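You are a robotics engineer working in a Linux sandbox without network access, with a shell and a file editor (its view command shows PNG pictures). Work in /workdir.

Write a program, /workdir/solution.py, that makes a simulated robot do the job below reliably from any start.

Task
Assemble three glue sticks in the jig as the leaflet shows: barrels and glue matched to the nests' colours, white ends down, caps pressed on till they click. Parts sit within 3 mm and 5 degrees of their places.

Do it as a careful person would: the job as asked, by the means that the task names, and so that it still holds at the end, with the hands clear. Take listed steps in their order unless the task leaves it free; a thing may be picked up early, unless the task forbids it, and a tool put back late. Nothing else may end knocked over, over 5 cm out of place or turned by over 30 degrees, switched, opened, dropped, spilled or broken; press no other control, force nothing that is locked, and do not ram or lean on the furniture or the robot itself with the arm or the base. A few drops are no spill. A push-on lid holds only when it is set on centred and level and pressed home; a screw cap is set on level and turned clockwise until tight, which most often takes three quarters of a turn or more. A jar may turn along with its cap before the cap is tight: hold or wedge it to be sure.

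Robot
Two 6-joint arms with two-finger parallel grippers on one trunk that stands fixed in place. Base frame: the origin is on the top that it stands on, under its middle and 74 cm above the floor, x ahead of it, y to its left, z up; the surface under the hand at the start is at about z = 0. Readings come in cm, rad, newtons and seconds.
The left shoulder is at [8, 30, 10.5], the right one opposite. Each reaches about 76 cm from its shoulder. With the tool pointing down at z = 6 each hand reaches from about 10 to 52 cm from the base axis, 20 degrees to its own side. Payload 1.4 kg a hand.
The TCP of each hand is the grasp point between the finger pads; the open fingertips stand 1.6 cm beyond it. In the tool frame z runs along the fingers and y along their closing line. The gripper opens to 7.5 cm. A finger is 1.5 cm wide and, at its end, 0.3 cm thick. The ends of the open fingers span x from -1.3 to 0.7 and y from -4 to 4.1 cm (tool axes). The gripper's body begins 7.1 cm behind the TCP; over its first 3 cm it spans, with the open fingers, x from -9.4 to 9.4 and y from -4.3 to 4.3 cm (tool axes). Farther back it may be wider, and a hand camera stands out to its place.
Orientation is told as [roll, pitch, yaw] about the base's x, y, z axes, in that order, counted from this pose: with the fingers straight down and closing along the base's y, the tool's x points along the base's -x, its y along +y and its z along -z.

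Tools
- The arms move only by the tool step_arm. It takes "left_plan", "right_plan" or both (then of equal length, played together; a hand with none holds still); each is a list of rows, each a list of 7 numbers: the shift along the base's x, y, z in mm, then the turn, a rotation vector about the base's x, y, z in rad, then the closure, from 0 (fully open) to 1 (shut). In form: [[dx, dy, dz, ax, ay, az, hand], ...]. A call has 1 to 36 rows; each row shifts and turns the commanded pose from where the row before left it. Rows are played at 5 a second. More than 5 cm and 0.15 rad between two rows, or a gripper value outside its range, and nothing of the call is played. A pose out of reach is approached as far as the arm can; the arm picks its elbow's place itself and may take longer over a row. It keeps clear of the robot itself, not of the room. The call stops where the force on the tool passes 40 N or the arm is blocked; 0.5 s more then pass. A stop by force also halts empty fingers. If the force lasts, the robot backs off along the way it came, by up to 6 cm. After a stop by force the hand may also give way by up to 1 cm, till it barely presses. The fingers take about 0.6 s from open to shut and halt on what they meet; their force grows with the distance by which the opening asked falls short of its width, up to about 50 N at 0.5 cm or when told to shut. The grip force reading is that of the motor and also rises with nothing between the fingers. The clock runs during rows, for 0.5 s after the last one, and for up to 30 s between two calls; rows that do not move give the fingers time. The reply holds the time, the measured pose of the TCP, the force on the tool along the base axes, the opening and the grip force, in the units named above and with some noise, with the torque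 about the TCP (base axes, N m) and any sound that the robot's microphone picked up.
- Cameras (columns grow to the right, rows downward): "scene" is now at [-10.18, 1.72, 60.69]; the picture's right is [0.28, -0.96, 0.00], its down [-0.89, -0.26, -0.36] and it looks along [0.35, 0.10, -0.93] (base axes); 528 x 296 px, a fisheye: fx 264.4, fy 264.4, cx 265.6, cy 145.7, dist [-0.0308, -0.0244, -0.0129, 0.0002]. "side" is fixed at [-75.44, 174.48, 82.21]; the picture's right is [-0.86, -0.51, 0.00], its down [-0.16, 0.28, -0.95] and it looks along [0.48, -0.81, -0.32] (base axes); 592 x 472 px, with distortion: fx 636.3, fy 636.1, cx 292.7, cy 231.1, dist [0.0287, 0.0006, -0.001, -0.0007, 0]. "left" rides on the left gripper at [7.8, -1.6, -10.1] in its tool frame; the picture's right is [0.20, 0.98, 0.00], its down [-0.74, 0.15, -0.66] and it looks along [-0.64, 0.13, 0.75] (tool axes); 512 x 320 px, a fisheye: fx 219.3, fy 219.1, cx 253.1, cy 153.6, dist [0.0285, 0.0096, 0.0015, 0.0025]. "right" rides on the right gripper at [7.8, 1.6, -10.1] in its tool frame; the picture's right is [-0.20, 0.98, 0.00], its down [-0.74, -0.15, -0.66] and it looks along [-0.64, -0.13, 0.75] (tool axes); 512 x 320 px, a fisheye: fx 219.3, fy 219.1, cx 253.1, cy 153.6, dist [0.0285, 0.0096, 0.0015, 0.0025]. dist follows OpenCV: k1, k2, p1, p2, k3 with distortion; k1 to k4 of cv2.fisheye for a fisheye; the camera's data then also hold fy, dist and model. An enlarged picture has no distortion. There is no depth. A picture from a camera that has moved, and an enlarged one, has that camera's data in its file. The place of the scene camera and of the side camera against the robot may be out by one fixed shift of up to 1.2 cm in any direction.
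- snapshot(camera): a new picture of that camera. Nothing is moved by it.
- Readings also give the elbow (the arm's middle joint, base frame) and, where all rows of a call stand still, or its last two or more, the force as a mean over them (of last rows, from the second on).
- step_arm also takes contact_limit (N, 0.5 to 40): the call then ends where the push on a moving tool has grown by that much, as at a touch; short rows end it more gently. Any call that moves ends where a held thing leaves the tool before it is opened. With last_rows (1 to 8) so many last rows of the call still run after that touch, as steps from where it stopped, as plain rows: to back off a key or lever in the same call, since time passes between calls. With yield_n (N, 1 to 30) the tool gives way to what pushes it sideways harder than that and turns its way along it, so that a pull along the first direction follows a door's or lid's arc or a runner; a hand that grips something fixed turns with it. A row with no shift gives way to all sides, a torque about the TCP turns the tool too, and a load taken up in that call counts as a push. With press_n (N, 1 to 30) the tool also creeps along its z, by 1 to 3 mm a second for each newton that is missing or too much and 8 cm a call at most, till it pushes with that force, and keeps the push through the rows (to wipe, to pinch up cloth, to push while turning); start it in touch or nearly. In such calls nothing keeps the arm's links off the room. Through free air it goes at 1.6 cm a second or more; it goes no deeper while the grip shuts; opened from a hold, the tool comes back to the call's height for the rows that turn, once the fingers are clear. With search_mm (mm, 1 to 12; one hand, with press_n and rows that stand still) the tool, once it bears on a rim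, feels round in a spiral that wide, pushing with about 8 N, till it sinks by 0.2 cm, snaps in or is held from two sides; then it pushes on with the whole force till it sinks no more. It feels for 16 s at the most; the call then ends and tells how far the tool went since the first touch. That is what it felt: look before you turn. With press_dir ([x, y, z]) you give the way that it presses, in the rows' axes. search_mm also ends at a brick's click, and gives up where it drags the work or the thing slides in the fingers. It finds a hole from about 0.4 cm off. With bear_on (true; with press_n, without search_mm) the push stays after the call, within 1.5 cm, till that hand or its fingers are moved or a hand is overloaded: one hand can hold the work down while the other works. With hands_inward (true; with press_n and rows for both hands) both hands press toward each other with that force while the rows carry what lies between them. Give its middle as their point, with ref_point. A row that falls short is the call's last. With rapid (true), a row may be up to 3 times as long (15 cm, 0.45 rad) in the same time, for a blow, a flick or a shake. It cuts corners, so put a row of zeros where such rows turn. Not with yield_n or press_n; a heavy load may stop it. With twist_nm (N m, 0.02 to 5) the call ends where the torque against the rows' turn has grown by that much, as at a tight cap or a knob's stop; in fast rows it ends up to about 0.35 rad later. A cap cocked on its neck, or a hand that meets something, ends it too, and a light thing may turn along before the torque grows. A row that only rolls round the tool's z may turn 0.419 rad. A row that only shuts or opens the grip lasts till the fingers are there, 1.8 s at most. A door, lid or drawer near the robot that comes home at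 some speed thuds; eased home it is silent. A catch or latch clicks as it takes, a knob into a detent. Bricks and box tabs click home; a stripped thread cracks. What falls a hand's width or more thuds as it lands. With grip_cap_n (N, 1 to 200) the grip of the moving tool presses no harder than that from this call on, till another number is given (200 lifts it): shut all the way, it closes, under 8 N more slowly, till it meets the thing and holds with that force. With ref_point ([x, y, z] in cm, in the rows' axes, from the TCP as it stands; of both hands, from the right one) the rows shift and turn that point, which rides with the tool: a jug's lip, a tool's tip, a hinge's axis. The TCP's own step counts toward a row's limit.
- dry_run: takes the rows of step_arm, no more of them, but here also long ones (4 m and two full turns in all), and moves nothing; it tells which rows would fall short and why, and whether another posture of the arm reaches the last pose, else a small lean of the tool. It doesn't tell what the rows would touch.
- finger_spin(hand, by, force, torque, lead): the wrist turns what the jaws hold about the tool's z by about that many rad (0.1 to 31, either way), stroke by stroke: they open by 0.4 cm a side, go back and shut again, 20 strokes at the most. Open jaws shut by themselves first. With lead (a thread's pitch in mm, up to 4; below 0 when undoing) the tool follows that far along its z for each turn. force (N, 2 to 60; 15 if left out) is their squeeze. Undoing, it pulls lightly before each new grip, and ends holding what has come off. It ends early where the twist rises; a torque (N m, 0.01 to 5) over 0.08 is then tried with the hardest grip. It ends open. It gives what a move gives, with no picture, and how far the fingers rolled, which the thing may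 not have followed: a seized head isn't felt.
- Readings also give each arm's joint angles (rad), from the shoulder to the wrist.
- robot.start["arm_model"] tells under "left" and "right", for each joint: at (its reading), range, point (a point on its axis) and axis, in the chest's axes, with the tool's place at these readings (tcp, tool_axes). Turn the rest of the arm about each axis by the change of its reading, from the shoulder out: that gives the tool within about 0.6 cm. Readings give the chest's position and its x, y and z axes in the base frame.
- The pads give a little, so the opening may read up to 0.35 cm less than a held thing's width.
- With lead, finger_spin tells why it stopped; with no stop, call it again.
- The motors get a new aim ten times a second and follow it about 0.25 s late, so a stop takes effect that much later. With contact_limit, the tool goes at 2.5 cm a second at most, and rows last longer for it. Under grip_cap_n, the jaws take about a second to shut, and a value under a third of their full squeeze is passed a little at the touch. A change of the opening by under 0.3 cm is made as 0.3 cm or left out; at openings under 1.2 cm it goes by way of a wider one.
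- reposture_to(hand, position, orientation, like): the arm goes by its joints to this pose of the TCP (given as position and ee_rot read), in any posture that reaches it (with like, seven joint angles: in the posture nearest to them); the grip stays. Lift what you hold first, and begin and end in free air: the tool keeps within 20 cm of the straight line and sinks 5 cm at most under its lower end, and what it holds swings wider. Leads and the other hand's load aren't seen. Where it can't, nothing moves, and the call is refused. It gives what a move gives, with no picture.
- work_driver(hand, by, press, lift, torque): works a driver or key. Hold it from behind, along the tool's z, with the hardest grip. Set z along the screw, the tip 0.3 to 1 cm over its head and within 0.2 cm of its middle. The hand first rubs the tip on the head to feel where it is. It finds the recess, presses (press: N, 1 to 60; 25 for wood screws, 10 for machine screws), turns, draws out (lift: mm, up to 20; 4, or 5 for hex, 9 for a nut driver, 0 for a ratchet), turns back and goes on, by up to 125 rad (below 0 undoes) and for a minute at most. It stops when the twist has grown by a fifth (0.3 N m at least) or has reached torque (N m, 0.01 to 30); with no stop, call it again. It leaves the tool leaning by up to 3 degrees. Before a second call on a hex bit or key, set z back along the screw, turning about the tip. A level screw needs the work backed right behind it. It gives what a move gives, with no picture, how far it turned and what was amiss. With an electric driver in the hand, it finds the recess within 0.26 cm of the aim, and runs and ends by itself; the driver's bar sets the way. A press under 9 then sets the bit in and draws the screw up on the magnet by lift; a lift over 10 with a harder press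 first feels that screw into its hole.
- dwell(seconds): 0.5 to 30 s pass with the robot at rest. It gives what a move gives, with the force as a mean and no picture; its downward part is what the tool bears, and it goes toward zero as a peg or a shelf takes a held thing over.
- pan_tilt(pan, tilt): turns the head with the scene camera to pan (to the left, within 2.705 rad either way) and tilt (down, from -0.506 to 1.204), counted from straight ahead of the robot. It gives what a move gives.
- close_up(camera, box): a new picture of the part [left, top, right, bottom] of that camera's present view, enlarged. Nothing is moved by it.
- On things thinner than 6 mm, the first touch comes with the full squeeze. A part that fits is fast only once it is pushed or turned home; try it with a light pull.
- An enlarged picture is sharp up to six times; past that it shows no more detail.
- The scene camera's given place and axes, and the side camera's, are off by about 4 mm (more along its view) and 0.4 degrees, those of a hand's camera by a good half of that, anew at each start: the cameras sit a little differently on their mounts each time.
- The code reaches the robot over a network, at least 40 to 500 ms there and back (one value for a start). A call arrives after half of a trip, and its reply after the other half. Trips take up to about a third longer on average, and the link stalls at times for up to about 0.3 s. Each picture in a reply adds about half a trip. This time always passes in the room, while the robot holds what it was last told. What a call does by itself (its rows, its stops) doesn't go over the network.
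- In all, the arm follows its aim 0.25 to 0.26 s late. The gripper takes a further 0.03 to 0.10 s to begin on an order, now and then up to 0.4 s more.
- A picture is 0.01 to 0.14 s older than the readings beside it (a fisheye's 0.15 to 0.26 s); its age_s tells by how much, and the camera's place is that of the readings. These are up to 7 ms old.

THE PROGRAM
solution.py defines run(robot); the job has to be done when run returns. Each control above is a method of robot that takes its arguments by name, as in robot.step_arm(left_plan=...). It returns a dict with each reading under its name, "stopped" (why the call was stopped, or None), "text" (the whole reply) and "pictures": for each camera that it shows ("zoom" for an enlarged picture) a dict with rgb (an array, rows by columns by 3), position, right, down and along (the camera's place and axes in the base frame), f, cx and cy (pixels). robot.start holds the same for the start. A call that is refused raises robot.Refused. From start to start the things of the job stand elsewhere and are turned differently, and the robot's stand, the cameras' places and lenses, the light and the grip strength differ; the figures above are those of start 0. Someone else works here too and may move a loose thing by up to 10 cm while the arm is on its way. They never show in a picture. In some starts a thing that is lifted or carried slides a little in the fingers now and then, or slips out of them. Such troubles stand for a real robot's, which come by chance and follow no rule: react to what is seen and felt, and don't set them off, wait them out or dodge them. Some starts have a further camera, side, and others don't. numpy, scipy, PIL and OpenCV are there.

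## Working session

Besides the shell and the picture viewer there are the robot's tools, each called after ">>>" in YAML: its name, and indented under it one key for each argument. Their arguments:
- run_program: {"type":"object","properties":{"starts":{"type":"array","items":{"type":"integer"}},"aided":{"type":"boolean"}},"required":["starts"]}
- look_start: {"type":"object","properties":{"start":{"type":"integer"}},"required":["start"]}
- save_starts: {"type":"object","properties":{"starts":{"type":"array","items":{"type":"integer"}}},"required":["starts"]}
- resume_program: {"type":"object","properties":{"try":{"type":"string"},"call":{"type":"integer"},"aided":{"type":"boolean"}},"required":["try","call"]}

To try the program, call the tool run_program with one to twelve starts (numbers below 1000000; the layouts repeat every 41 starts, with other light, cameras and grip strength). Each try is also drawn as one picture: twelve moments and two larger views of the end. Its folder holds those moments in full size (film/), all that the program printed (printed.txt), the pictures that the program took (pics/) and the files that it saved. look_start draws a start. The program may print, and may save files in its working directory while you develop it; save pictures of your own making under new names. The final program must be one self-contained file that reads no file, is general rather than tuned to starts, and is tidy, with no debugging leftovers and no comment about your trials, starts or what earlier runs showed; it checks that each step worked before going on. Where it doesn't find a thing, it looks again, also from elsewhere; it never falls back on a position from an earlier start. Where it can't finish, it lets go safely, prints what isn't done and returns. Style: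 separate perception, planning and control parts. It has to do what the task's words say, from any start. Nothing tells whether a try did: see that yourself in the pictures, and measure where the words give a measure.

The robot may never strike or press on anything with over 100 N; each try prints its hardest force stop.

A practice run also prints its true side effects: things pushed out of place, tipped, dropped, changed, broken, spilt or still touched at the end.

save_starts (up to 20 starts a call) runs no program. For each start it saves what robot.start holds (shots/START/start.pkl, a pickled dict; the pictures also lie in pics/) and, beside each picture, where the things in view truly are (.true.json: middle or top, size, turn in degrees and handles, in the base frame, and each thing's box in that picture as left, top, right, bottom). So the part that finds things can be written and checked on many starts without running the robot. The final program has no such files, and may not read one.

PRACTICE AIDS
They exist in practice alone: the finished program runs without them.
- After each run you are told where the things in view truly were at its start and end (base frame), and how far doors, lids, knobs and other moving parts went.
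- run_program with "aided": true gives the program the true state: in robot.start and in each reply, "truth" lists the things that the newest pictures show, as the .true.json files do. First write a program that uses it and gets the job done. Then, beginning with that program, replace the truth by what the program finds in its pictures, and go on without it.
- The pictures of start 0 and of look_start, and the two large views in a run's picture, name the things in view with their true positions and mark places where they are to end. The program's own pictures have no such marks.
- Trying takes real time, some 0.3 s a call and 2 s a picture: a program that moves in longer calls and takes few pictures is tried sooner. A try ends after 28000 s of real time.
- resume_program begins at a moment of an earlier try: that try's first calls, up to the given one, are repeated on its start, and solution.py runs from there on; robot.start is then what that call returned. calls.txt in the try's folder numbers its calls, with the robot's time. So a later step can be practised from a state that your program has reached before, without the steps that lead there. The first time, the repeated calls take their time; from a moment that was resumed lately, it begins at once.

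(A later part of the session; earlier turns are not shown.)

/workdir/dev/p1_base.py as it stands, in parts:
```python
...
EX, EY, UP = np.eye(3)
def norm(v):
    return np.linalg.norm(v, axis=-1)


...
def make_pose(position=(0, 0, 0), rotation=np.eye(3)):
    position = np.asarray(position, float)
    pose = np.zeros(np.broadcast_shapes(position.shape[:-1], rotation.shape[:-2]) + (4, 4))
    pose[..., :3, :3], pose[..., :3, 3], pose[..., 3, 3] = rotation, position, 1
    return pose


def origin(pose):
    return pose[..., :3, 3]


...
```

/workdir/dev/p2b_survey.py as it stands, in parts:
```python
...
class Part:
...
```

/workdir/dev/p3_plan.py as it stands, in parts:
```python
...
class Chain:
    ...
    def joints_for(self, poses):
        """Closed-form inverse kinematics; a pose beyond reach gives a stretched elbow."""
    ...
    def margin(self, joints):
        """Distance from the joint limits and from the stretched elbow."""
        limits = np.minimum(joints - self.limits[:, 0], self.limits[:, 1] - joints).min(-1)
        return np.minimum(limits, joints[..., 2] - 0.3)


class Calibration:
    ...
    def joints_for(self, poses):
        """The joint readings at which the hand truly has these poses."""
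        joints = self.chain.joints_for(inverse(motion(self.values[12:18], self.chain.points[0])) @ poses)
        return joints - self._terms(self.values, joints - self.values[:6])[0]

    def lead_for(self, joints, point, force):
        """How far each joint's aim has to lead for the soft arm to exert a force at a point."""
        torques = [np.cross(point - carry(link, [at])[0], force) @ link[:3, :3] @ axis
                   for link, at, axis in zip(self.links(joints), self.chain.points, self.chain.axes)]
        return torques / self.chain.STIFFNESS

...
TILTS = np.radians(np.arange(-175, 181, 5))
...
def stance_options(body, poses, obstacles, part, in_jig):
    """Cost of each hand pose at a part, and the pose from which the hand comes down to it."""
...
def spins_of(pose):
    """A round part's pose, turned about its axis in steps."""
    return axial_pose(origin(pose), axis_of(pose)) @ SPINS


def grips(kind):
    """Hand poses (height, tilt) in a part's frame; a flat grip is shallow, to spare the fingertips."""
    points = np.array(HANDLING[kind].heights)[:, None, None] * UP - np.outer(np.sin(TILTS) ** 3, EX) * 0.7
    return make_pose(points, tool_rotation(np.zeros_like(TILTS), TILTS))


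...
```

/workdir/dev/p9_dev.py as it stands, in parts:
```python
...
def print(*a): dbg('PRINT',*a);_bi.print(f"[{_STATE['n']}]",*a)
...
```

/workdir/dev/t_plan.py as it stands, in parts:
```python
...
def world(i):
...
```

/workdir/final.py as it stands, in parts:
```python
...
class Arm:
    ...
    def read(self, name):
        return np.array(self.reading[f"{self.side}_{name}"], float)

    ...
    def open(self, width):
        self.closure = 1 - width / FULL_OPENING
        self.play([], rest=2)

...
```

>>> run_program:
  starts: [3,10,23]
  aided: true

```text
start 3: the program ran to its end; ended at 1063 s after 731 calls; force stops 0; side effects: none; picture: runs/021_start3/film.png
truly, at the start (base frame, cm): yellow stick barrel middle [28.9, 42.5, 2.6], turned -90.0 degrees; yellow glue core middle [14.4, -4.8, 4.8], turned -115.0 degrees; purple stick barrel middle [28.9, 55.5, 2.6], turned -90.0 degrees; purple glue core middle [11.9, -10.2, 4.8], turned -115.0 degrees; blue stick barrel middle [28.9, 49.0, 2.6], turned -90.0 degrees; blue glue core middle [17.0, 0.7, 4.8], turned -115.0 degrees; jumbo stick cap middle [33.0, -1.3, 1.9], turned -100.0 degrees; jumbo stick cap middle [31.9, -7.2, 1.9], turned -100.0 degrees; jumbo stick cap middle [30.9, -13.1, 1.9], turned -100.0 degrees; leaflet middle [54.8, 22.0, 13.3], turned -87.0 degrees; stick cap tray middle [31.9, -7.2, 0.6], turned -100.0 degrees; glue core tray middle [14.4, -4.8, 0.6], turned -115.0 degrees
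truly, at the end (base frame, cm): yellow stick barrel middle [27.9, 27.5, 6.4], turned -123.0 degrees; yellow glue core middle [28.0, 27.5, 7.8], turned -42.0 degrees; purple stick barrel middle [27.9, 20.0, 6.4], turned -151.0 degrees; purple glue core middle [28.0, 20.0, 7.8], turned -25.0 degrees; blue stick barrel middle [28.1, 12.6, 6.4], turned -91.0 degrees; blue glue core middle [28.0, 12.6, 7.8], turned -50.0 degrees; jumbo stick cap middle [27.9, 27.5, 11.6], turned -83.0 degrees; jumbo stick cap middle [27.9, 20.0, 11.5], turned -99.0 degrees; jumbo stick cap middle [28.1, 12.6, 11.5], turned -78.0 degrees
[271] Setback: the left arm was stopped on its way: dropped on purpose
[336] Setback: the left arm was stopped on its way: dropped on purpose
[408] Setback: the cap has not snapped on
[472] Setback: the cap is the other way round
[487] Setback: the right arm was stopped on its way: dropped on purpose
[515] Setback: no cap is found for the yellow stick
[543] Setback: no cap is found for the yellow stick
[649] Setback: the cap has not snapped on
[675] Setback: the cap has not snapped on
[723] Setback: the cap has not snapped on
[731] Not done: the cap of the yellow stick.

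start 10: the program ran to its end; ended at 711 s after 577 calls; force stops 0; side effects: none; picture: runs/021_start10/film.png
truly, at the start (base frame, cm): yellow stick barrel middle [28.9, 32.5, 2.6], turned -90.0 degrees; yellow glue core middle [20.0, -13.0, 4.8], turned -125.0 degrees; purple stick barrel middle [28.9, 45.5, 2.6], turned -90.0 degrees; purple glue core middle [16.6, -17.9, 4.8], turned -125.0 degrees; blue stick barrel middle [28.9, 39.0, 2.6], turned -90.0 degrees; blue glue core middle [23.5, -8.0, 4.8], turned -125.0 degrees; jumbo stick cap middle [36.0, -3.0, 1.9], turned -89.0 degrees; jumbo stick cap middle [36.1, -9.0, 1.9], turned -89.0 degrees; jumbo stick cap middle [36.2, -15.0, 1.9], turned -89.0 degrees; leaflet middle [54.9, 15.4, 13.3], turned -97.0 degrees; stick cap tray middle [36.1, -9.0, 0.6], turned -89.0 degrees; glue core tray middle [20.0, -13.0, 0.6], turned -125.0 degrees
truly, at the end (base frame, cm): yellow stick barrel middle [28.0, 17.5, 6.4], turned -158.0 degrees; yellow glue core middle [28.0, 17.5, 7.8], turned -84.0 degrees; purple stick barrel middle [28.1, 10.0, 6.4], turned -111.0 degrees; purple glue core middle [28.0, 10.0, 7.8], turned -43.0 degrees; blue stick barrel middle [28.0, 2.5, 6.4], turned -142.0 degrees; jumbo stick cap middle [41.3, -0.4, 1.9], turned 69.0 degrees; jumbo stick cap middle [28.1, 10.0, 11.5], turned 158.0 degrees; jumbo stick cap middle [28.0, 2.5, 11.5], turned -68.0 degrees
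[256] Setback: the left arm was stopped on its way: dropped on purpose
[316] Setback: the left arm was stopped on its way: dropped on purpose
[405] Setback: no cap is found for the yellow stick
[432] Setback: no cap is found for the yellow stick
[460] Setback: no cap is found for the yellow stick
[489] Setback: no cap is found for the yellow stick
[517] Setback: no cap is found for the yellow stick
[546] Setback: no cap is found for the yellow stick
[573] Setback: no cap is found for the yellow stick
[577] Not done: the cap of the yellow stick.

start 23: the program ran to its end; ended at 731 s after 422 calls; force stops 0; side effects: none; picture: runs/021_start23/film.png
truly, at the start (base frame, cm): yellow stick barrel middle [28.9, 22.5, 2.6], turned -90.0 degrees; yellow glue core middle [22.0, -29.9, 4.8], turned -113.0 degrees; purple stick barrel middle [28.9, 35.5, 2.6], turned -90.0 degrees; purple glue core middle [19.6, -35.4, 4.8], turned -113.0 degrees; blue stick barrel middle [28.9, 29.0, 2.6], turned -90.0 degrees; blue glue core middle [24.4, -24.4, 4.8], turned -113.0 degrees; jumbo stick cap middle [35.9, -15.9, 1.9], turned -81.0 degrees; jumbo stick cap middle [36.8, -21.8, 1.9], turned -81.0 degrees; jumbo stick cap middle [37.7, -27.7, 1.9], turned -81.0 degrees; stick cap tray middle [36.8, -21.8, 0.6], turned -81.0 degrees; glue core tray middle [22.0, -29.9, 0.6], turned -113.0 degrees; leaflet middle [56.3, -0.7, 13.3], turned -96.0 degrees
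truly, at the end (base frame, cm): yellow stick barrel middle [28.0, 7.5, 6.4], turned -150.0 degrees; yellow glue core middle [28.0, 7.5, 7.8], turned -25.0 degrees; purple stick barrel middle [28.0, 0.0, 6.4], turned -146.0 degrees; purple glue core middle [28.0, 0.1, 7.8], turned -95.0 degrees; blue stick barrel middle [28.0, -7.5, 6.4], turned -149.0 degrees; blue glue core middle [28.0, -7.5, 7.8], turned -95.0 degrees; jumbo stick cap middle [33.8, 5.4, 1.8], turned -14.0 degrees; jumbo stick cap middle [28.0, -7.5, 11.5], turned -82.0 degrees; jumbo stick cap middle [28.0, 0.0, 11.5], turned -129.0 degrees
[298] Setback: the right arm was stopped on its way: dropped on purpose
[364] Setback: the right arm was stopped on its way: dropped on purpose
[414] Setback: no hand can bring the cap to the jig
[417] Setback: no hand can bring the cap to the jig
[418] Setback: no hand can bring the cap to the jig
[419] Setback: no hand can bring the cap to the jig
[420] Setback: no hand can bring the cap to the jig
[421] Setback: no hand can bring the cap to the jig
[422] Setback: no hand can bring the cap to the jig
[422] Not done: the cap of the yellow stick.
```

```bash
cd /workdir; cat dev/seg.sh; W=210 dev/seg.sh 021_start3 336 731 'settle|measure_grip|find_mouth| ok find |end open' | cut -c1-200 | head -90
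```

```text
#!/bin/bash
# seg.sh RUN a b [exclude-regex]
awk -v a=$2 -v b=$3 '{n=substr($0,2,4)+0; if (n>=a&&n<=b) print}' /workdir/runs/$1/out.txt | grep -v "ok find \|NO find \|${4:-zzzz}" | cut -c1-${W:-165}
[ 336   479] PRINT Setback: the left arm was stopped on its way: dropped on purpose
[ 340   485]   NO seen_in_seat cap None like 0.20 sup 0.18 n 16 d [-0.06 -0.08 -0.58] 0.2deg centre [28.59 19.28 10.92] tilt 0.2 true [28.1, 12.6, 11.5] 0
[ 340   485] check_seat cap purple
[ 344   485]     end open? True [39.35 18.48  3.06] cos 0.75
[ 344   485] survey leaflet [46.35 21.22  4.05] spots 7 cap [46.4 -4.9  1.7]; cap [39.3 18.5  1.6]
[ 344   485] choose_transfer cap [46.38 -4.93  1.66] left cost 0.8 stage None
[ 347   497]   ok sight cap None like 0.97 sup 0.84 n 82 d [ 0.24 -0.16  0.3 ] 0.4deg centre [46.62 -5.09  1.96] tilt 0.2 true [45.9, -4.2, 1.5] 0
[ 347   497]     end open? False [46.61 -5.08  3.41] cos 0.60
[ 348   498]     settle 1 calls, off mm [-1.26  0.88 -1.55] 0.6deg
[ 349   498]   ok sight cap None like 0.98 sup 0.88 n 86 d [-0.01  0.01 -0.01] 0.2deg centre [46.61 -5.08  1.95] tilt 0.4 true [45.9, -4.2, 1.5] 0
[ 349   498]     end open? False [46.61 -5.06  3.4 ] cos 0.59
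[ 352   502]     settle 2 calls, off mm [-0.46  0.65 -1.64] 0.3deg
[ 355   506]   ok measure_grip cap None like 0.94 sup 0.97 n 68 d [0.06 0.06 0.09] 0.4deg centre [46.54 -4.92  6.12] tilt 0.3 true [45.8, -4.2, 5.6] 1
[ 355   506] take left cap cost 0.8 w 3.44 gamma 30 in_tool [1.01 0.08 1.96]
[ 357   511]   ok measure_grip cap None like 0.91 sup 0.93 n 65 d [-0.02 -0.02  0.07] 0.1deg centre [28.82 19.06 16.79] tilt 1.3 true [28.1, 19.6, 16.8] 2
[ 358   511]   ok measure_grip cap None like 0.90 sup 0.90 n 63 d [ 0.01 -0.01 -0.01] 0.1deg centre [28.83 19.04 16.78] tilt 1.3 true [28.1, 19.6, 16.8] 2
[ 358   511]   ok find_mouth filled barrel purple like 0.85 sup 0.77 n 156 d [-0.01  0.25  0.08] 0.5deg centre [28.61 19.59  6.78] tilt 0.5 true [28.0, 20.0, 6.4] 0
[ 366   519]     settle 8 calls, off mm [ 0.43 -0.26  0.15] 0.9deg
[ 367   519]   ok measure_grip cap None like 0.95 sup 0.91 n 64 d [0.01 0.01 0.04] 0.1deg centre [28.65 19.54 15.59] tilt 0.7 true [28.0, 20.2, 15.6] 0
[ 367   519]   ok find_mouth filled barrel purple like 0.81 sup 0.75 n 139 d [ 0.02 -0.1  -0.01] 0.3deg centre [28.57 19.45  6.77] tilt 0.3 true [28.0, 20.0, 6.4] 0
[ 370   522]     settle 3 calls, off mm [ 0.26 -0.2   0.66] 0.5deg
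[ 371   522]   ok measure_grip cap None like 0.88 sup 0.94 n 66 d [-0.03 -0.02 -0.02] 0.1deg centre [28.55 19.4  13.67] tilt 0.4 true [27.9, 20.0, 13.7] 0
[ 371   522]   ok find_mouth filled barrel purple like 0.71 sup 0.77 n 103 d [ 0.08 -0.01 -0.08] 0.4deg centre [28.58 19.44  6.7 ] tilt 0.4 true [28.0, 20.0, 6.4] 0
[ 371   522] line_up off [-0.01 -0.04  0.62] tilt 0.4 shift [-0.11  0.07 -0.  ] in_tool [0.98 0.03 1.89]
[ 376   528] lower cap insert short 0.02 off [0.01 0.02 0.02] F [ 0.1  0.6 -0.4]
[ 385   536]    >> step_arm left hand out of reach, approached as far as the arm can: row 1 (row 1: the arm would meet the robot's body; short by 1.0 cm and 0.052 rad)
[ 386   537]    >> step_arm left hand out of reach, approached as far as the arm can: row 1 (row 1: the arm would meet the robot's body; short by 1.3 cm and 0.052 rad)
[ 387   538]    >> step_arm left hand out of reach, approached as far as the arm can: row 1 (row 1: the arm would meet the robot's body; short by 1.5 cm and 0.07 rad)
[ 388   539]    >> step_arm left hand out of reach, approached as far as the arm can: row 1 (row 1: the arm would meet the robot's body; short by 1.4 cm and 0.07 rad)
[ 389   540]    >> step_arm left hand out of reach, approached as far as the arm can: row 1 (row 1: the arm would meet the robot's body; short by 1.4 cm and 0.052 rad)
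[ 390   541]    >> step_arm left hand out of reach, approached as far as the arm can: row 1 (row 1: the arm would meet the robot's body; short by 1.5 cm and 0.07 rad)
[ 391   542]    >> step_arm left hand out of reach, approached as far as the arm can: row 1 (row 1: the arm would meet the robot's body; short by 1.4 cm and 0.07 rad)
[ 391   542] press False foot [28.07 19.74  9.27] Fmax 24.2 F [ 0.3 -0.9 23.6]
[ 392   543]    >> step_arm left hand out of reach, approached as far as the arm can: row 1 (row 1: the arm would meet the robot's body; short by 1.2 cm and 0.052 rad)
[ 393   544]    >> step_arm left hand out of reach, approached as far as the arm can: row 1 (row 1: the arm would meet the robot's body; short by 1.1 cm and 0.052 rad)
[ 394   544]    >> step_arm left hand out of reach, approached as far as the arm can: row 1 (row 1: the arm would meet the robot's body; short by 1.5 cm and 0.052 rad)
[ 395   545]    >> step_arm left hand out of reach, approached as far as the arm can: row 1 (row 1: the arm would meet the robot's body; short by 1.3 cm and 0.052 rad)
[ 396   546]    >> step_arm left hand out of reach, approached as far as the arm can: row 1 (row 1: the arm would meet the robot's body; short by 1.3 cm and 0.052 rad)
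[ 397   547]    >> step_arm left hand out of reach, approached as far as the arm can: row 1 (row 1: the arm would meet the robot's body; short by 1.5 cm and 0.052 rad)
[ 398   548]    >> step_arm left hand out of reach, approached as far as the arm can: row 1 (row 1: the arm would meet the robot's body; short by 1.4 cm and 0.052 rad)
[ 399   549]    >> step_arm left hand out of reach, approached as far as the arm can: row 1 (row 1: the arm would meet the robot's body; short by 1.3 cm and 0.052 rad)
[ 400   550]    >> step_arm left hand out of reach, approached as far as the arm can: row 1 (row 1: the arm would meet the robot's body; short by 1.5 cm and 0.052 rad)
[ 401   551]    >> step_arm left hand out of reach, approached as far as the arm can: row 1 (row 1: the arm would meet the robot's body; short by 1.4 cm and 0.052 rad)
[ 402   552]    >> step_arm left hand out of reach, approached as far as the arm can: row 1 (row 1: the arm would meet the robot's body; short by 1.5 cm and 0.07 rad)
[ 403   552]    >> step_arm left hand out of reach, approached as far as the arm can: row 1 (row 1: the arm would meet the robot's body; short by 1.4 cm and 0.052 rad)
[ 404   553]    >> step_arm left hand out of reach, approached as far as the arm can: row 1 (row 1: the arm would meet the robot's body; short by 1.4 cm and 0.052 rad)
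[ 405   554]    >> step_arm left hand out of reach, approached as far as the arm can: row 1 (row 1: the arm would meet the robot's body; short by 1.4 cm and 0.07 rad)
[ 406   555]    >> step_arm left hand out of reach, approached as far as the arm can: row 1 (row 1: the arm would meet the robot's body; short by 1.4 cm and 0.052 rad)
[ 406   555] press False foot [28.07 19.75  9.26] Fmax 24.7 F [-0.2 -0.7 23.6]
[ 408   558] PRINT Setback: the cap has not snapped on
[ 409   560]    >> step_arm left hand out of reach, approached as far as the arm can: row 7 (row 7: the arm would meet the robot's body; short by 0.9 cm and 0.035 rad)
[ 413   566]   ok seen_in_seat cap None like 0.69 sup 0.89 n 75 d [-0.02  0.08 -0.05] 0.4deg centre [28.64 19.45 11.45] tilt 0.4 true [28.0, 20.0, 11.6] 0
[ 413   566] check_seat cap purple
[ 414   566] survey leaflet [46.35 21.22  4.05] spots 7 cap [39.3 18.5  1.6]; cap [28.6 19.5 11.4]
[ 414   566] choose_transfer cap [28.64 19.45 11.45] left cost 22.0 stage None
[ 417   586]   ok sight cap None like 0.87 sup 0.88 n 86 d [-0.08 -0.03  0.  ] 0.5deg centre [28.57 19.42 11.45] tilt 0.8 true [28.0, 20.0, 11.6] 0
[ 417   586]     end open? False [28.59 19.41 12.9 ] cos 0.66
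[ 418   587]     settle 1 calls, off mm [-1.15  0.54 -0.48] 0.1deg
[ 419   587]   ok sight cap None like 0.77 sup 0.85 n 76 d [0.06 0.02 0.03] 0.1deg centre [28.63 19.44 11.49] tilt 0.6 true [28.0, 20.0, 11.6] 0
[ 419   587]     end open? False [28.64 19.43 12.94] cos 0.65
[ 421   590]     settle 1 calls, off mm [ 0.61 -0.22  2.43] 0.4deg
[ 432   602]    >> step_arm heard: snap
[ 434   604] press True foot [28.44 19.35  9.68] Fmax 25.9 F [-1.7  0.3  0. ]
[ 437   607]   ok seen_in_seat cap None like 0.85 sup 0.89 n 78 d [-0.05  0.08 -0.1 ] 0.5deg centre [28.61 19.45 11.4 ] tilt 0.5 true [27.9, 20.0, 11.5] 0
[ 438   611] place cap purple
[ 439   611] survey leaflet [46.35 21.22  4.05] spots 7 cap [39.3 18.5  1.6]
[ 439   611] choose_transfer cap [39.34 18.47  1.61] left cost 2.4 stage (array([ 20.51, -15.15,   1.8 ]), array([-0., -1.,  0.]), 0.25)
[ 442   632]   ok sight cap None like 0.96 sup 1.00 n 48 d [-0.4   0.11 -0.28] 0.1deg centre [38.94 18.58  1.33] tilt 179.7 true [38.7, 19.2, 1.5] 180
[ 442   632]     end open? True [38.94 18.59  2.78] cos 0.99
[ 444   634]     settle 2 calls, off mm [-1.7   0.1  -1.81] 0.9deg
[ 445   634]   ok sight cap None like 0.98 sup 1.00 n 48 d [-0.01 -0.01  0.04] 0.0deg centre [38.93 18.57  1.37] tilt 179.7 true [38.7, 19.2, 1.5] 180
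[ 445   634]     end open? True [38.93 18.58  2.82] cos 0.99
[ 447   637]     settle 1 calls, off mm [-0.32 -0.58 -0.64] 0.3deg
[ 450   641]   ok measure_grip cap None like 0.90 sup 0.93 n 41 d [-0.08 -0.1   0.12] 0.4deg centre [38.75 18.46  6.05] tilt 179.6 true [38.6, 19.2, 6.1] 180
[ 450   641] take left cap cost 2.4 w 3.48 gamma 145 in_tool [ 0.72  0.08 -0.62]
[ 452   648]   ok measure_grip cap None like 0.52 sup 1.00 n 40 d [ 0.1  -0.94 -0.12] 0.1deg centre [ 20.67 -17.52   7.71] tilt 103.4 true [20.0, -15.5, 7.3] 104
[ 453   648]   ok measure_grip cap None like 0.48 sup 1.00 n 40 d [-0.   -0.02 -0.01] 0.1deg centre [ 20.66 -17.53   7.7 ] tilt 103.3 true [20.0, -15.5, 7.3] 104
[ 454   651]     settle 1 calls, off mm [-1.04  0.47 -0.84] 0.5deg
[ 458   654] lower cap set down short 1.52 off [-0.06  0.05  1.52] F [-0.6  3.8 -1.9]
[ 460   657] set_down [ 20.51 -15.15   1.8 ] [-0. -1.  0.]
[ 464   663]     end open? None [ 20.49 -12.75   1.99] cos 0.15
[ 464   663] survey leaflet [46.35 21.22  4.05] spots 6 cap [ 20.5 -14.2   2. ]
[ 467   671]   ok sight cap None like 1.00 sup 0.83 n 81 d [-0.19 -0.72  0.11] 0.3deg centre [ 20.3  -14.92   2.16] tilt 92.5 true [19.9, -13.6, 1.8] 90
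[ 467   671]     end open? None [ 20.32 -13.47   2.1 ] cos 0.70
[ 467   671] inspect [ 20.3  -14.92   2.16] axis [ 0.01  1.   -0.04]
[ 469   677] survey leaflet [46.35 21.22  4.05] spots 6 cap [ 20.3 -14.9   2.2]
[ 469   677] choose_transfer cap [ 20.3  -14.92   2.16] left cost 2.9 stage None
[ 472   684]   ok sight cap None like 0.98 sup 0.79 n 76 d [ 0.12  0.01 -0.  ] 0.1deg centre [ 20.42 -14.91   2.16] tilt 92.5 true [19.9, -13.6, 1.8] 90
[ 472   684]     end open? True [ 20.44 -13.46   2.1 ] cos 0.81
[ 472   684] take raised the cap is the other way round
```

```bash
cd /workdir; cat > dev/t_press2.py <<'EOF'
exec(open('/workdir/dev/t_plan.py').read().split("if __name__")[0])
np.set_printoptions(precision=2)
job,bench,yj=world(3);a=job.arms['left'];c=a.chain
print('limits',c.limits.tolist());print('points',c.points.round(1).tolist(),'wrist',c.wrist,'tcp',origin(c.home_tool),'home',c.home)
for dy in (0,10,20,30,40):
  print('nest dy from base',dy)
  nest=np.array([28,30-dy,10.05]);part=Part('cap',None,make_pose(nest))
  for g in (-40,-20,-10,0,10,15,20,25,30,35,45,60,75,90):
    G=grips('cap')[0,np.argmin(abs(TILTS-np.radians(g)))];poses=spins_of(part.pose)@G
    cost,_=stance_options(a.body,poses,[],part,True);o=''
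    for i in np.argsort(cost)[:36]:
        if not np.isfinite(cost[i]): continue
        j=a.calibration.joints_for(poses[i]);lead=a.calibration.lead_for(j,part.centre,-UP)
        F=np.arange(1,60);aims=j+F[:,None]*lead
        f1=0.5/abs(lead).max();f2=F[np.argmax(np.r_[c.margin(aims)<0][:])] if (c.margin(aims)<0).any() else 60
        tool=c.tool(aims);dz=norm(origin(tool)-origin(c.tool(j)))
        o+=f' [{i*10}:c{cost[i]:.1f} L{f1:.0f} J{f2}]' if len(o)<130 else ''
    if o: print('  g',g,o)
EOF
python3 dev/t_press2.py; grep -h "blocked" runs/0{15,16,17,21}*/out.txt | cut -c1-200 | head; grep -h "\] press " runs/0{15,16,17,21}*/out.txt | awk '{for(i=1;i<=NF;i++) if($i=="Fmax") printf "%s%s ",$(i+1),($0~/False/?"F":"")}'
```

```text
limits [[-2.58309, 3.01942], [-1.53589, 2.05949], [0.03491, 3.05433], [-1.53589, 1.53589], [0.03491, 3.10669], [-2.05949, 2.05949]]
points [[6.0, 30.0, 6.4], [8.0, 30.0, 10.5], [19.4, 29.9, 34.3], [44.6, 29.7, 35.5], [48.4, 29.7, 28.1], [44.4, 29.7, 24.6]] wrist [44.5  29.72 28.15] tcp [39.81 29.62 11.59] home [0.01 0.45 1.31 1.4  1.56 0.01]
nest dy from base 0
  g -40  [230:c1.1 L35 J60] [130:c1.1 L35 J60] [140:c1.1 L36 J60] [220:c1.1 L36 J60] [240:c1.7 L36 J60] [120:c1.7 L36 J60] [250:c5.7 L38 J60]
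  g -20  [130:c1.7 L53 J60] [230:c1.7 L53 J60] [240:c1.9 L51 J60] [120:c1.9 L51 J60] [250:c5.6 L51 J60] [110:c5.6 L51 J60] [260:c6.1 L53 J60]
  g -10  [240:c5.4 L71 J60] [120:c5.4 L71 J60] [250:c5.8 L69 J60] [110:c5.8 L69 J60] [260:c6.1 L70 J60] [100:c6.1 L70 J60] [130:c17.4 L75 J60]
  g 0  [0:c4.6 L113 J60] [10:c4.6 L115 J60] [350:c4.6 L115 J60] [20:c4.7 L118 J60] [340:c4.7 L119 J60] [30:c4.9 L125 J60] [330:c4.9 L125 J60]
  g 10  [0:c0.3 L160 J60] [10:c0.4 L160 J60] [350:c0.4 L160 J60] [20:c0.5 L160 J60] [340:c0.5 L160 J60] [30:c0.8 L159 J60] [330:c0.8 L159 J60]
  g 15  [0:c0.1 L147 J60] [10:c0.2 L147 J60] [350:c0.2 L147 J60] [20:c0.3 L148 J60] [340:c0.3 L148 J60] [30:c0.6 L148 J60] [330:c0.6 L148 J60]
  g 20  [0:c0.0 L122 J60] [10:c0.1 L124 J60] [350:c0.1 L124 J60] [20:c0.2 L130 J60] [340:c0.2 L130 J60] [30:c0.4 L139 J60] [330:c0.4 L139 J60]
  g 25  [0:c0.0 L80 J60] [10:c0.0 L82 J60] [350:c0.0 L82 J60] [20:c0.2 L87 J60] [340:c0.2 L87 J60] [30:c0.4 L96 J60] [330:c0.4 L96 J60] [40:c0.7 L113 J60]
  g 30  [0:c0.0 L60 J60] [10:c0.0 L62 J60] [350:c0.0 L62 J60] [20:c0.2 L66 J60] [340:c0.2 L66 J60] [30:c0.4 L74 J60] [330:c0.4 L74 J60] [40:c0.6 L89 J60]
  g 35  [10:c0.0 L50 J60] [20:c0.2 L54 J60] [30:c0.4 L62 J60] [330:c0.4 L62 J60] [340:c0.5 L54 J60] [0:c0.6 L49 J60] [350:c0.6 L50 J60] [40:c0.6 L76 J60]
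  g 45  [20:c0.2 L41 J60] [30:c0.4 L49 J60] [330:c0.4 L49 J60] [10:c0.5 L37 J60] [40:c0.6 L66 J60] [320:c0.6 L66 J60] [50:c0.9 L61 J60] [310:c0.9 L61 J60]
  g 60  [20:c0.2 L33 J60] [30:c0.4 L45 J60] [40:c0.6 L46 J60] [320:c0.6 L46 J60] [330:c0.6 L45 J60] [50:c1.0 L40 J60] [310:c1.0 L40 J60] [60:c5.7 L40 J60]
  g 75  [30:c0.5 L49 J60] [330:c0.5 L49 J60] [20:c0.7 L32 J41] [40:c1.2 L34 J60] [320:c1.2 L34 J60] [10:c1.7 L25 J31] [340:c9.1 L32 J41]
nest dy from base 10
  g -40  [110:c1.0 L36 J60] [210:c1.1 L35 J60] [100:c1.2 L35 J60] [200:c1.2 L36 J60] [220:c1.7 L36 J60] [90:c1.7 L36 J60] [230:c5.8 L38 J60]
  g -20  [100:c1.5 L52 J60] [210:c1.6 L52 J60] [220:c1.8 L51 J60] [90:c1.9 L51 J60] [230:c5.6 L51 J60] [80:c5.6 L52 J60] [240:c6.1 L53 J60]
  g -10  [100:c2.3 L73 J60] [210:c2.5 L73 J60] [220:c5.3 L70 J60] [90:c5.4 L70 J60] [230:c5.7 L69 J60] [80:c5.7 L69 J60] [240:c6.0 L71 J60]
  g 0  [340:c4.6 L114 J60] [330:c4.6 L114 J60] [350:c4.7 L116 J60] [320:c4.7 L117 J60] [0:c4.8 L121 J60] [310:c4.8 L122 J60] [10:c5.0 L130 J60]
  g 10  [340:c0.3 L160 J60] [330:c0.3 L160 J60] [350:c0.4 L160 J60] [320:c0.4 L160 J60] [0:c0.6 L159 J60] [310:c0.6 L159 J60] [10:c0.9 L159 J60]
  g 15  [340:c0.1 L147 J60] [330:c0.1 L147 J60] [350:c0.2 L147 J60] [320:c0.2 L147 J60] [0:c0.4 L148 J60] [310:c0.4 L148 J60] [10:c0.6 L149 J60]
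  g 20  [340:c0.0 L122 J60] [330:c0.0 L122 J60] [350:c0.1 L126 J60] [320:c0.1 L127 J60] [0:c0.3 L135 J60] [310:c0.3 L136 J60] [10:c0.5 L140 J60]
  g 25  [340:c0.0 L81 J60] [330:c0.0 L81 J60] [350:c0.1 L84 J60] [320:c0.1 L84 J60] [0:c0.3 L90 J60] [310:c0.3 L91 J60] [10:c0.5 L102 J60]
  g 30  [340:c0.0 L61 J60] [330:c0.0 L61 J60] [350:c0.1 L63 J60] [320:c0.1 L63 J60] [0:c0.3 L69 J60] [310:c0.3 L69 J60] [10:c0.5 L79 J60]
  g 35  [340:c0.0 L49 J60] [330:c0.0 L49 J60] [350:c0.1 L51 J60] [320:c0.1 L51 J60] [0:c0.3 L56 J60] [310:c0.3 L57 J60] [10:c0.5 L66 J60]
  g 45  [340:c0.0 L36 J60] [350:c0.1 L38 J60] [330:c0.1 L36 J60] [320:c0.1 L38 J60] [0:c0.3 L43 J60] [310:c0.3 L44 J60] [10:c0.5 L53 J60]
  g 60  [350:c0.1 L29 J60] [340:c0.2 L26 J60] [0:c0.3 L35 J60] [310:c0.3 L36 J60] [10:c0.5 L47 J60] [300:c0.5 L49 J60] [20:c0.8 L45 J60] [290:c0.8 L44 J60]
  g 75  [10:c0.6 L49 J60] [300:c0.6 L48 J60] [310:c0.7 L34 J47] [0:c0.7 L33 J45] [320:c0.8 L26 J33] [350:c0.8 L26 J32] [340:c0.9 L22 J27]
nest dy from base 20
  g -40  [80:c1.1 L35 J60] [200:c1.2 L35 J60] [190:c1.3 L36 J60] [70:c1.5 L35 J60] [210:c1.8 L36 J60] [90:c2.1 L37 J60] [60:c5.6 L37 J60]
  g -20  [200:c1.5 L51 J60] [80:c1.7 L52 J60] [70:c1.7 L51 J60] [210:c2.0 L51 J60] [190:c2.6 L54 J60] [60:c5.5 L51 J60] [220:c5.8 L52 J60]
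  g -10  [200:c2.0 L71 J60] [70:c2.0 L70 J60] [80:c2.5 L73 J60] [210:c5.4 L69 J60] [60:c5.7 L69 J60] [220:c5.9 L70 J60] [50:c6.1 L71 J60] [190:c18.1 L77 J60]
  g 0  [70:c5.9 L117 J60] [210:c5.9 L115 J60] [60:c6.0 L114 J60] [30:c6.1 L126 J60] [220:c6.1 L114 J60] [240:c6.1 L121 J60] [50:c6.1 L114 J60]
  g 10  [320:c0.3 L144 J60] [310:c0.3 L144 J60] [330:c0.4 L144 J60] [300:c0.4 L144 J60] [340:c0.5 L144 J60] [290:c0.7 L144 J60] [350:c0.8 L144 J60]
  g 15  [320:c0.1 L144 J60] [310:c0.1 L144 J60] [330:c0.1 L144 J60] [300:c0.2 L144 J60] [340:c0.3 L144 J60] [290:c0.4 L144 J60] [350:c0.6 L144 J60]
  g 20  [320:c0.0 L122 J60] [310:c0.0 L123 J60] [330:c0.1 L125 J60] [300:c0.1 L128 J60] [340:c0.2 L132 J60] [290:c0.3 L138 J60] [350:c0.5 L139 J60]
  g 25  [320:c0.0 L81 J60] [310:c0.0 L81 J60] [330:c0.1 L83 J60] [300:c0.1 L85 J60] [340:c0.2 L88 J60] [290:c0.3 L93 J60] [350:c0.4 L98 J60]
  g 30  [320:c0.0 L60 J60] [310:c0.0 L61 J60] [330:c0.1 L62 J60] [300:c0.1 L64 J60] [340:c0.2 L66 J60] [290:c0.3 L70 J60] [350:c0.4 L75 J60]
  g 35  [320:c0.0 L49 J60] [310:c0.0 L49 J60] [330:c0.1 L50 J60] [300:c0.1 L52 J60] [340:c0.2 L54 J60] [290:c0.3 L57 J60] [350:c0.4 L61 J60]
  g 45  [320:c0.0 L35 J60] [310:c0.0 L36 J60] [330:c0.1 L37 J60] [300:c0.1 L38 J60] [340:c0.2 L40 J60] [290:c0.3 L43 J60] [350:c0.4 L47 J60]
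  g 60  [320:c0.0 L26 J60] [310:c0.0 L27 J60] [330:c0.1 L28 J60] [300:c0.1 L29 J60] [340:c0.2 L31 J60] [290:c0.3 L34 J60] [350:c0.4 L38 J60]
  g 75  [290:c0.5 L31 J60] [350:c0.5 L34 J60] [340:c0.5 L27 J50] [300:c0.5 L25 J43] [330:c0.6 L24 J38] [280:c0.6 L40 J60] [310:c0.6 L23 J35]
  g 90  [0:c1.8 L44 J51] [280:c1.9 L39 J35] [350:c10.4 L33 J19] [290:c10.7 L30 J9] [270:c17.5 L53 J60]
nest dy from base 30
  g -40  [190:c1.2 L35 J60] [60:c1.3 L35 J60] [70:c1.7 L36 J60] [200:c1.9 L35 J60] [50:c2.2 L36 J60] [180:c2.2 L37 J60]
  g -20  [190:c1.7 L52 J60] [60:c1.7 L51 J60] [70:c2.6 L54 J60] [200:c5.5 L51 J60] [50:c5.7 L51 J60] [180:c17.7 L55 J60]
  g -10  [60:c5.5 L71 J60] [190:c5.5 L72 J60] [200:c6.0 L69 J60] [70:c17.8 L76 J60]
  g 10  [310:c0.7 L114 J60] [300:c0.8 L114 J60] [320:c0.9 L114 J60] [290:c4.1 L114 J60] [330:c4.3 L114 J60] [280:c4.4 L114 J60] [340:c4.6 L114 J60]
  g 15  [310:c0.2 L114 J60] [300:c0.2 L114 J60] [320:c0.3 L114 J60] [290:c0.3 L114 J60] [330:c0.5 L114 J60] [280:c0.5 L114 J60] [340:c0.8 L114 J60]
  g 20  [310:c0.0 L114 J60] [300:c0.0 L114 J60] [320:c0.1 L114 J60] [290:c0.1 L114 J60] [330:c0.3 L114 J60] [280:c0.3 L114 J60] [340:c0.5 L114 J60]
  g 25  [310:c0.0 L81 J60] [300:c0.0 L81 J60] [320:c0.1 L83 J60] [290:c0.1 L84 J60] [330:c0.2 L89 J60] [280:c0.3 L91 J60] [340:c0.5 L99 J60]
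  g 30  [310:c0.0 L60 J60] [300:c0.0 L61 J60] [320:c0.1 L62 J60] [290:c0.1 L63 J60] [330:c0.2 L67 J60] [280:c0.3 L69 J60] [340:c0.5 L75 J60]
  g 35  [310:c0.0 L49 J60] [300:c0.0 L49 J60] [320:c0.1 L50 J60] [290:c0.1 L51 J60] [330:c0.2 L54 J60] [280:c0.3 L56 J60] [340:c0.5 L61 J60]
  g 45  [310:c0.0 L36 J60] [300:c0.0 L36 J60] [320:c0.1 L37 J60] [290:c0.1 L37 J60] [330:c0.2 L40 J60] [280:c0.3 L41 J60] [340:c0.5 L46 J60]
  g 60  [310:c0.0 L26 J60] [300:c0.0 L26 J60] [320:c0.1 L28 J60] [290:c0.1 L28 J60] [330:c0.2 L30 J60] [280:c0.3 L32 J60] [340:c0.5 L36 J60]
  g 75  [310:c0.0 L22 J60] [300:c0.0 L22 J60] [320:c0.1 L23 J60] [290:c0.1 L24 J60] [330:c0.3 L26 J60] [280:c0.3 L27 J60] [340:c0.5 L31 J60]
  g 90  [340:c0.6 L30 J60] [270:c0.6 L31 J60] [280:c0.7 L26 J60] [330:c0.7 L25 J54] [290:c0.9 L22 J41] [350:c0.9 L37 J60] [320:c1.0 L22 J37]
nest dy from base 40
  g -40  [50:c1.7 L35 J60] [180:c1.7 L36 J60] [190:c2.1 L35 J60] [60:c2.1 L37 J60]
  g -20  [60:c2.8 L54 J60] [180:c5.7 L53 J60]
  g 20  [300:c0.3 L92 J60] [290:c0.4 L92 J60] [310:c0.4 L92 J60] [280:c0.6 L92 J60] [320:c0.7 L92 J60] [270:c4.3 L92 J60] [330:c4.4 L92 J60]
  g 25  [300:c0.0 L80 J60] [290:c0.0 L81 J60] [310:c0.1 L82 J60] [280:c0.2 L85 J60] [320:c0.2 L87 J60] [270:c0.4 L92 J60] [330:c0.5 L92 J60]
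  g 30  [300:c0.0 L60 J60] [290:c0.0 L61 J60] [310:c0.1 L62 J60] [280:c0.2 L64 J60] [320:c0.2 L65 J60] [270:c0.3 L70 J60] [330:c0.4 L72 J60]
  g 35  [300:c0.0 L49 J60] [290:c0.0 L49 J60] [310:c0.1 L50 J60] [280:c0.2 L52 J60] [320:c0.2 L53 J60] [270:c0.4 L57 J60] [330:c0.4 L58 J60]
  g 45  [300:c0.0 L35 J60] [290:c0.0 L36 J60] [310:c0.1 L36 J60] [280:c0.2 L38 J60] [320:c0.2 L39 J60] [270:c0.4 L42 J60] [330:c0.4 L43 J60]
  g 60  [300:c0.0 L26 J60] [290:c0.0 L27 J60] [310:c0.1 L27 J60] [280:c0.2 L28 J60] [320:c0.2 L29 J60] [270:c0.4 L32 J60] [330:c0.4 L33 J60]
  g 75  [300:c0.0 L22 J60] [290:c0.0 L22 J60] [310:c0.1 L23 J60] [280:c0.2 L24 J60] [320:c0.2 L25 J60] [270:c0.4 L27 J60] [330:c0.4 L28 J60]
  g 90  [300:c0.1 L20 J60] [290:c0.1 L21 J60] [310:c0.1 L21 J60] [280:c0.2 L22 J60] [320:c0.3 L23 J60] [270:c0.4 L25 J60] [330:c0.5 L26 J60]
[ 413   688]    >> step_arm stops so far: 1 | stopped in row 2 (right hand): the arm was blocked; the commanded pose is now the measured one
[ 420   699]    >> step_arm heard: snap | stops so far: 2 | stopped in row 2 (right hand): the arm was blocked; the commanded pose is now the measured one
[ 644   926]    >> step_arm stops so far: 1 | stopped in row 2 (right hand): the arm was blocked; the commanded pose is now the measured one
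[ 647   930]    >> step_arm stops so far: 2 | stopped in row 2 (right hand): the arm was blocked; the commanded pose is now the measured one
[ 670   980]    >> step_arm stops so far: 3 | stopped in row 2 (right hand): the arm was blocked; the commanded pose is now the measured one
[ 673   984]    >> step_arm stops so far: 4 | stopped in row 2 (right hand): the arm was blocked; the commanded pose is now the measured one
14.1 22.6 23.1 13.7 27.9 24.5 14.8 20.7 20.0 22.3 18.0 25.6 14.1 24.1 17.6 13.0 25.1 15.3 11.4 18.6 20.0 18.3 20.0F 23.9 23.7 13.9 18.0 16.9 16.6 16.7 12.8 21.1 13.5 18.8 19.9 16.0 26.9 14.5 22.3 20.6 24.2F 24.7F 25.9 11.5F 11.5F 12.3F 12.3F 11.6F 11.6F 
```

```bash
cd /workdir; cat dev/t_press.py | head -30; python3 dev/calls.py 021_start3 376 392 | cut -c1-220; python3 dev/calls.py 021_start3 422 433 | cut -c1-220
```

```text
exec(open('/workdir/dev/show.py').read().split("if __name__")[0])
run,L=load_run(sys.argv[1]);a,b=int(sys.argv[2]),int(sys.argv[3])
ch={s:Chain(L['start'],s) for s in('left','right')}
def asread(r,s): return make_pose(np.array(r[s+'_position']),Rotation.from_euler('xyz',r[s+'_ee_rot']).as_matrix()@np.diag([-1.,1,-1]))
cmd=None
for n,name,kw,r,pics in L['calls']:
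    if a<=n<=b and name=='step_arm':
        s='left' if 'left_plan' in kw else 'right';rows=np.array(kw[s+'_plan']);c=ch[s]
        q=np.array(r[s+'_joint angles'])[c.used]
        if cmd is None or r['stopped']: cmd=asread(r,s);print('anchor')
        else:
            for row in rows: cmd=make_pose(origin(cmd)+row[:3]/10,turn(row[3:6])@cmd[:3,:3])
        e=c.joints_for(cmd)-c.joints_for(asread(r,s))
        links=c.links(q);P=origin(c.tool(q))
        J=np.array([np.r_[np.cross(l[:3,:3]@ax,P-carry(l,[p])[0])/100,l[:3,:3]@ax] for l,ax,p in zip(links,c.axes,c.points)])
        w=np.r_[r[s+'_force'],r[s+'_torque']]
        print(n,'z',r[s+'_position'][2],'F',w[:3],'T',w[3:],'err',(e*1000).round(0),'tau',-J@w,'pure',J[:,2]*-w[2],'snap'*('snap' in r['text']))
376 l 1 [-0.9  1.5 -1.1] [0.9 1.1 0.1] pos [27.97 19.82 12.4 ] rot [ -1.  -29.9 -28.9] F [ 0.1  0.6 -0.4] w 3.44 
377 l 2 [-17.6   8.1 -17.2] [2.7 5.5 0. ] pos [27.9  19.84 12.32] rot [ -0.9 -29.6 -28.8] F [ 0.4 -0.4  7.6] w 3.44 
378 l 1 [-8.   3.5 -6.6] [1.  2.3 0. ] pos [27.9  19.86 12.27] rot [ -0.9 -29.1 -29. ] F [-1.3  0.5  8.2] w 3.44 
379 l 1 [-8.2  3.6 -6.2] [1.  2.3 0. ] pos [27.78 19.89 12.23] rot [ -0.9 -28.9 -28.9] F [ 1.2 -0.9 11.7] w 3.44 
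380 l 1 [-8.3  3.7 -5.7] [1.  2.3 0. ] pos [27.8  19.97 12.06] rot [ -1.1 -28.5 -28.6] F [ 0.3  0.4 16.4] w 3.44 
381 l 1 [-8.5  3.7 -5.2] [1.  2.3 0. ] pos [27.59 19.91 11.89] rot [ -1.  -28.1 -28.8] F [ 0.6  0.5 16.1] w 3.44 
382 l 1 [-8.6  3.8 -4.8] [1.  2.3 0. ] pos [27.46 20.   11.68] rot [ -1.1 -27.7 -28.8] F [ 0.6  0.3 18.6] w 3.44 
383 l 1 [-8.7  3.8 -4.3] [1.  2.3 0. ] pos [27.48 20.11 11.63] rot [ -1.1 -27.5 -28.7] F [ 2.2 -3.  23. ] w 3.44 
384 l 1 [-8.7  3.9 -3.8] [1.  2.3 0. ] pos [27.45 20.16 11.58] rot [ -1.  -27.4 -28.7] F [ 2.9 -1.7 24.2] w 3.44 
385 l 1 [-8.8  3.9 -3.3] [1.  2.3 0. ] pos [27.45 20.12 11.59] rot [ -1.  -27.5 -28.7] F [ 1.2 -1.7 23.8] w 3.44 left hand out of reach, approached as far as the arm can: ro
386 l 8 [-88.8  38.7 -51.7] [10.6 24.3  0.1] pos [27.47 20.12 11.59] rot [ -1.1 -27.4 -28.8] F [-0.3 -0.5 23.8] w 3.44 left hand out of reach, approached as far as the arm can: ro
387 l 8 [-97.8  42.6 -54. ] [11.7 26.5  0.3] pos [27.47 20.12 11.59] rot [ -1.1 -27.5 -28.7] F [ 0.3 -0.9 23.4] w 3.44 left hand out of reach, approached as far as the arm can: ro
388 l 9 [-106.7   46.5  -55.9] [12.8 28.9  0.2] pos [27.47 20.12 11.59] rot [ -1.1 -27.4 -28.7] F [-0.4 -0.8 23.4] w 3.44 left hand out of reach, approached as far as the arm can: ro
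389 l 10 [-115.5   50.4  -57.3] [13.8 31.1  0.2] pos [27.47 20.12 11.59] rot [ -1.1 -27.4 -28.7] F [-0.3 -0.3 23.9] w 3.44 left hand out of reach, approached as far as the arm can: ro
390 l 10 [-124.3   54.3  -58.2] [14.8 33.4  0.2] pos [27.47 20.12 11.59] rot [ -1.1 -27.4 -28.7] F [ 0.8 -1.2 23.9] w 3.44 left hand out of reach, approached as far as the arm can: ro
391 l 11 [-133.    58.2  -58.7] [15.9 35.8  0.2] pos [27.47 20.12 11.59] rot [ -1.1 -27.4 -28.7] F [ 0.3 -0.9 23.6] w 3.44 left hand out of reach, approached as far as the arm can: ro
392 l 2 [-16.5   7.5 -15.6] [2.2 5.  0. ] pos [27.47 20.12 11.59] rot [ -1.1 -27.4 -28.7] F [ 0.5  0.  23.9] w 3.44 left hand out of reach, approached as far as the arm can: ro
422 l 5 [0. 0. 0.] [0. 0. 0.] pos [28.11 19.74 11.06] rot [ -1.4 -19.2 -17.6] F [ 0.2 -0.7  0.1] w 3.44 
423 l 2 [-13.4   5.5 -10.5] [ 2.   4.1 -0.1] pos [28.01 19.72 10.97] rot [ -1.3 -18.8 -17.6] F [-1.2  1.8  5.6] w 3.44 
424 l 1 [-5.1  2.2 -4.8] [ 0.7  1.6 -0. ] pos [28.   19.77 10.93] rot [ -1.4 -18.7 -17.5] F [-0.8  0.2 10. ] w 3.44 
425 l 1 [-5.2  2.3 -4.6] [ 0.7  1.6 -0. ] pos [27.95 19.67 10.91] rot [ -1.4 -18.3 -17.6] F [-1.3  2.  10.4] w 3.44 
426 l 1 [-5.3  2.3 -4.4] [ 0.7  1.6 -0. ] pos [27.93 19.74 10.89] rot [ -1.2 -18.3 -17.6] F [ 0.7 -0.6 14.7] w 3.44 
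427 l 1 [-5.4  2.3 -4.2] [ 0.7  1.6 -0. ] pos [27.89 19.74 10.85] rot [ -1.2 -18.2 -17.5] F [ 0.8  0.1 16.6] w 3.44 
428 l 1 [-5.5  2.4 -4. ] [ 0.7  1.6 -0. ] pos [27.84 19.78 10.77] rot [ -1.2 -18.  -17.5] F [ 0.7  0.  19.7] w 3.44 
429 l 1 [-5.5  2.4 -3.7] [ 0.7  1.6 -0. ] pos [27.6  19.81 10.43] rot [ -1.  -17.  -17.7] F [ 0.7  0.7 20.3] w 3.44 
430 l 1 [-5.6  2.4 -3.5] [ 0.7  1.6 -0. ] pos [27.57 19.87 10.4 ] rot [ -0.8 -16.9 -17.8] F [-0.3  0.9 22.1] w 3.44 
431 l 1 [-5.6  2.4 -3.3] [0.7 1.6 0. ] pos [27.51 19.92 10.25] rot [ -0.9 -16.6 -17.5] F [ 1.  -1.4 25.9] w 3.48 
432 l 1 [-5.7  2.5 -3.1] [0.7 1.6 0. ] pos [27.43 19.96  9.91] rot [ -0.9 -15.9 -17.5] F [ 1.7 -0.5 23.1] w 3.44 heard: snap
433 l 7 [ 53.8 -23.7  36.2] [ -6.2 -15.    0.3] pos [27.94 19.77 10.53] rot [ -1.1 -17.7 -17.2] F [-2.6  0.8  1.7] w 3.44 
```

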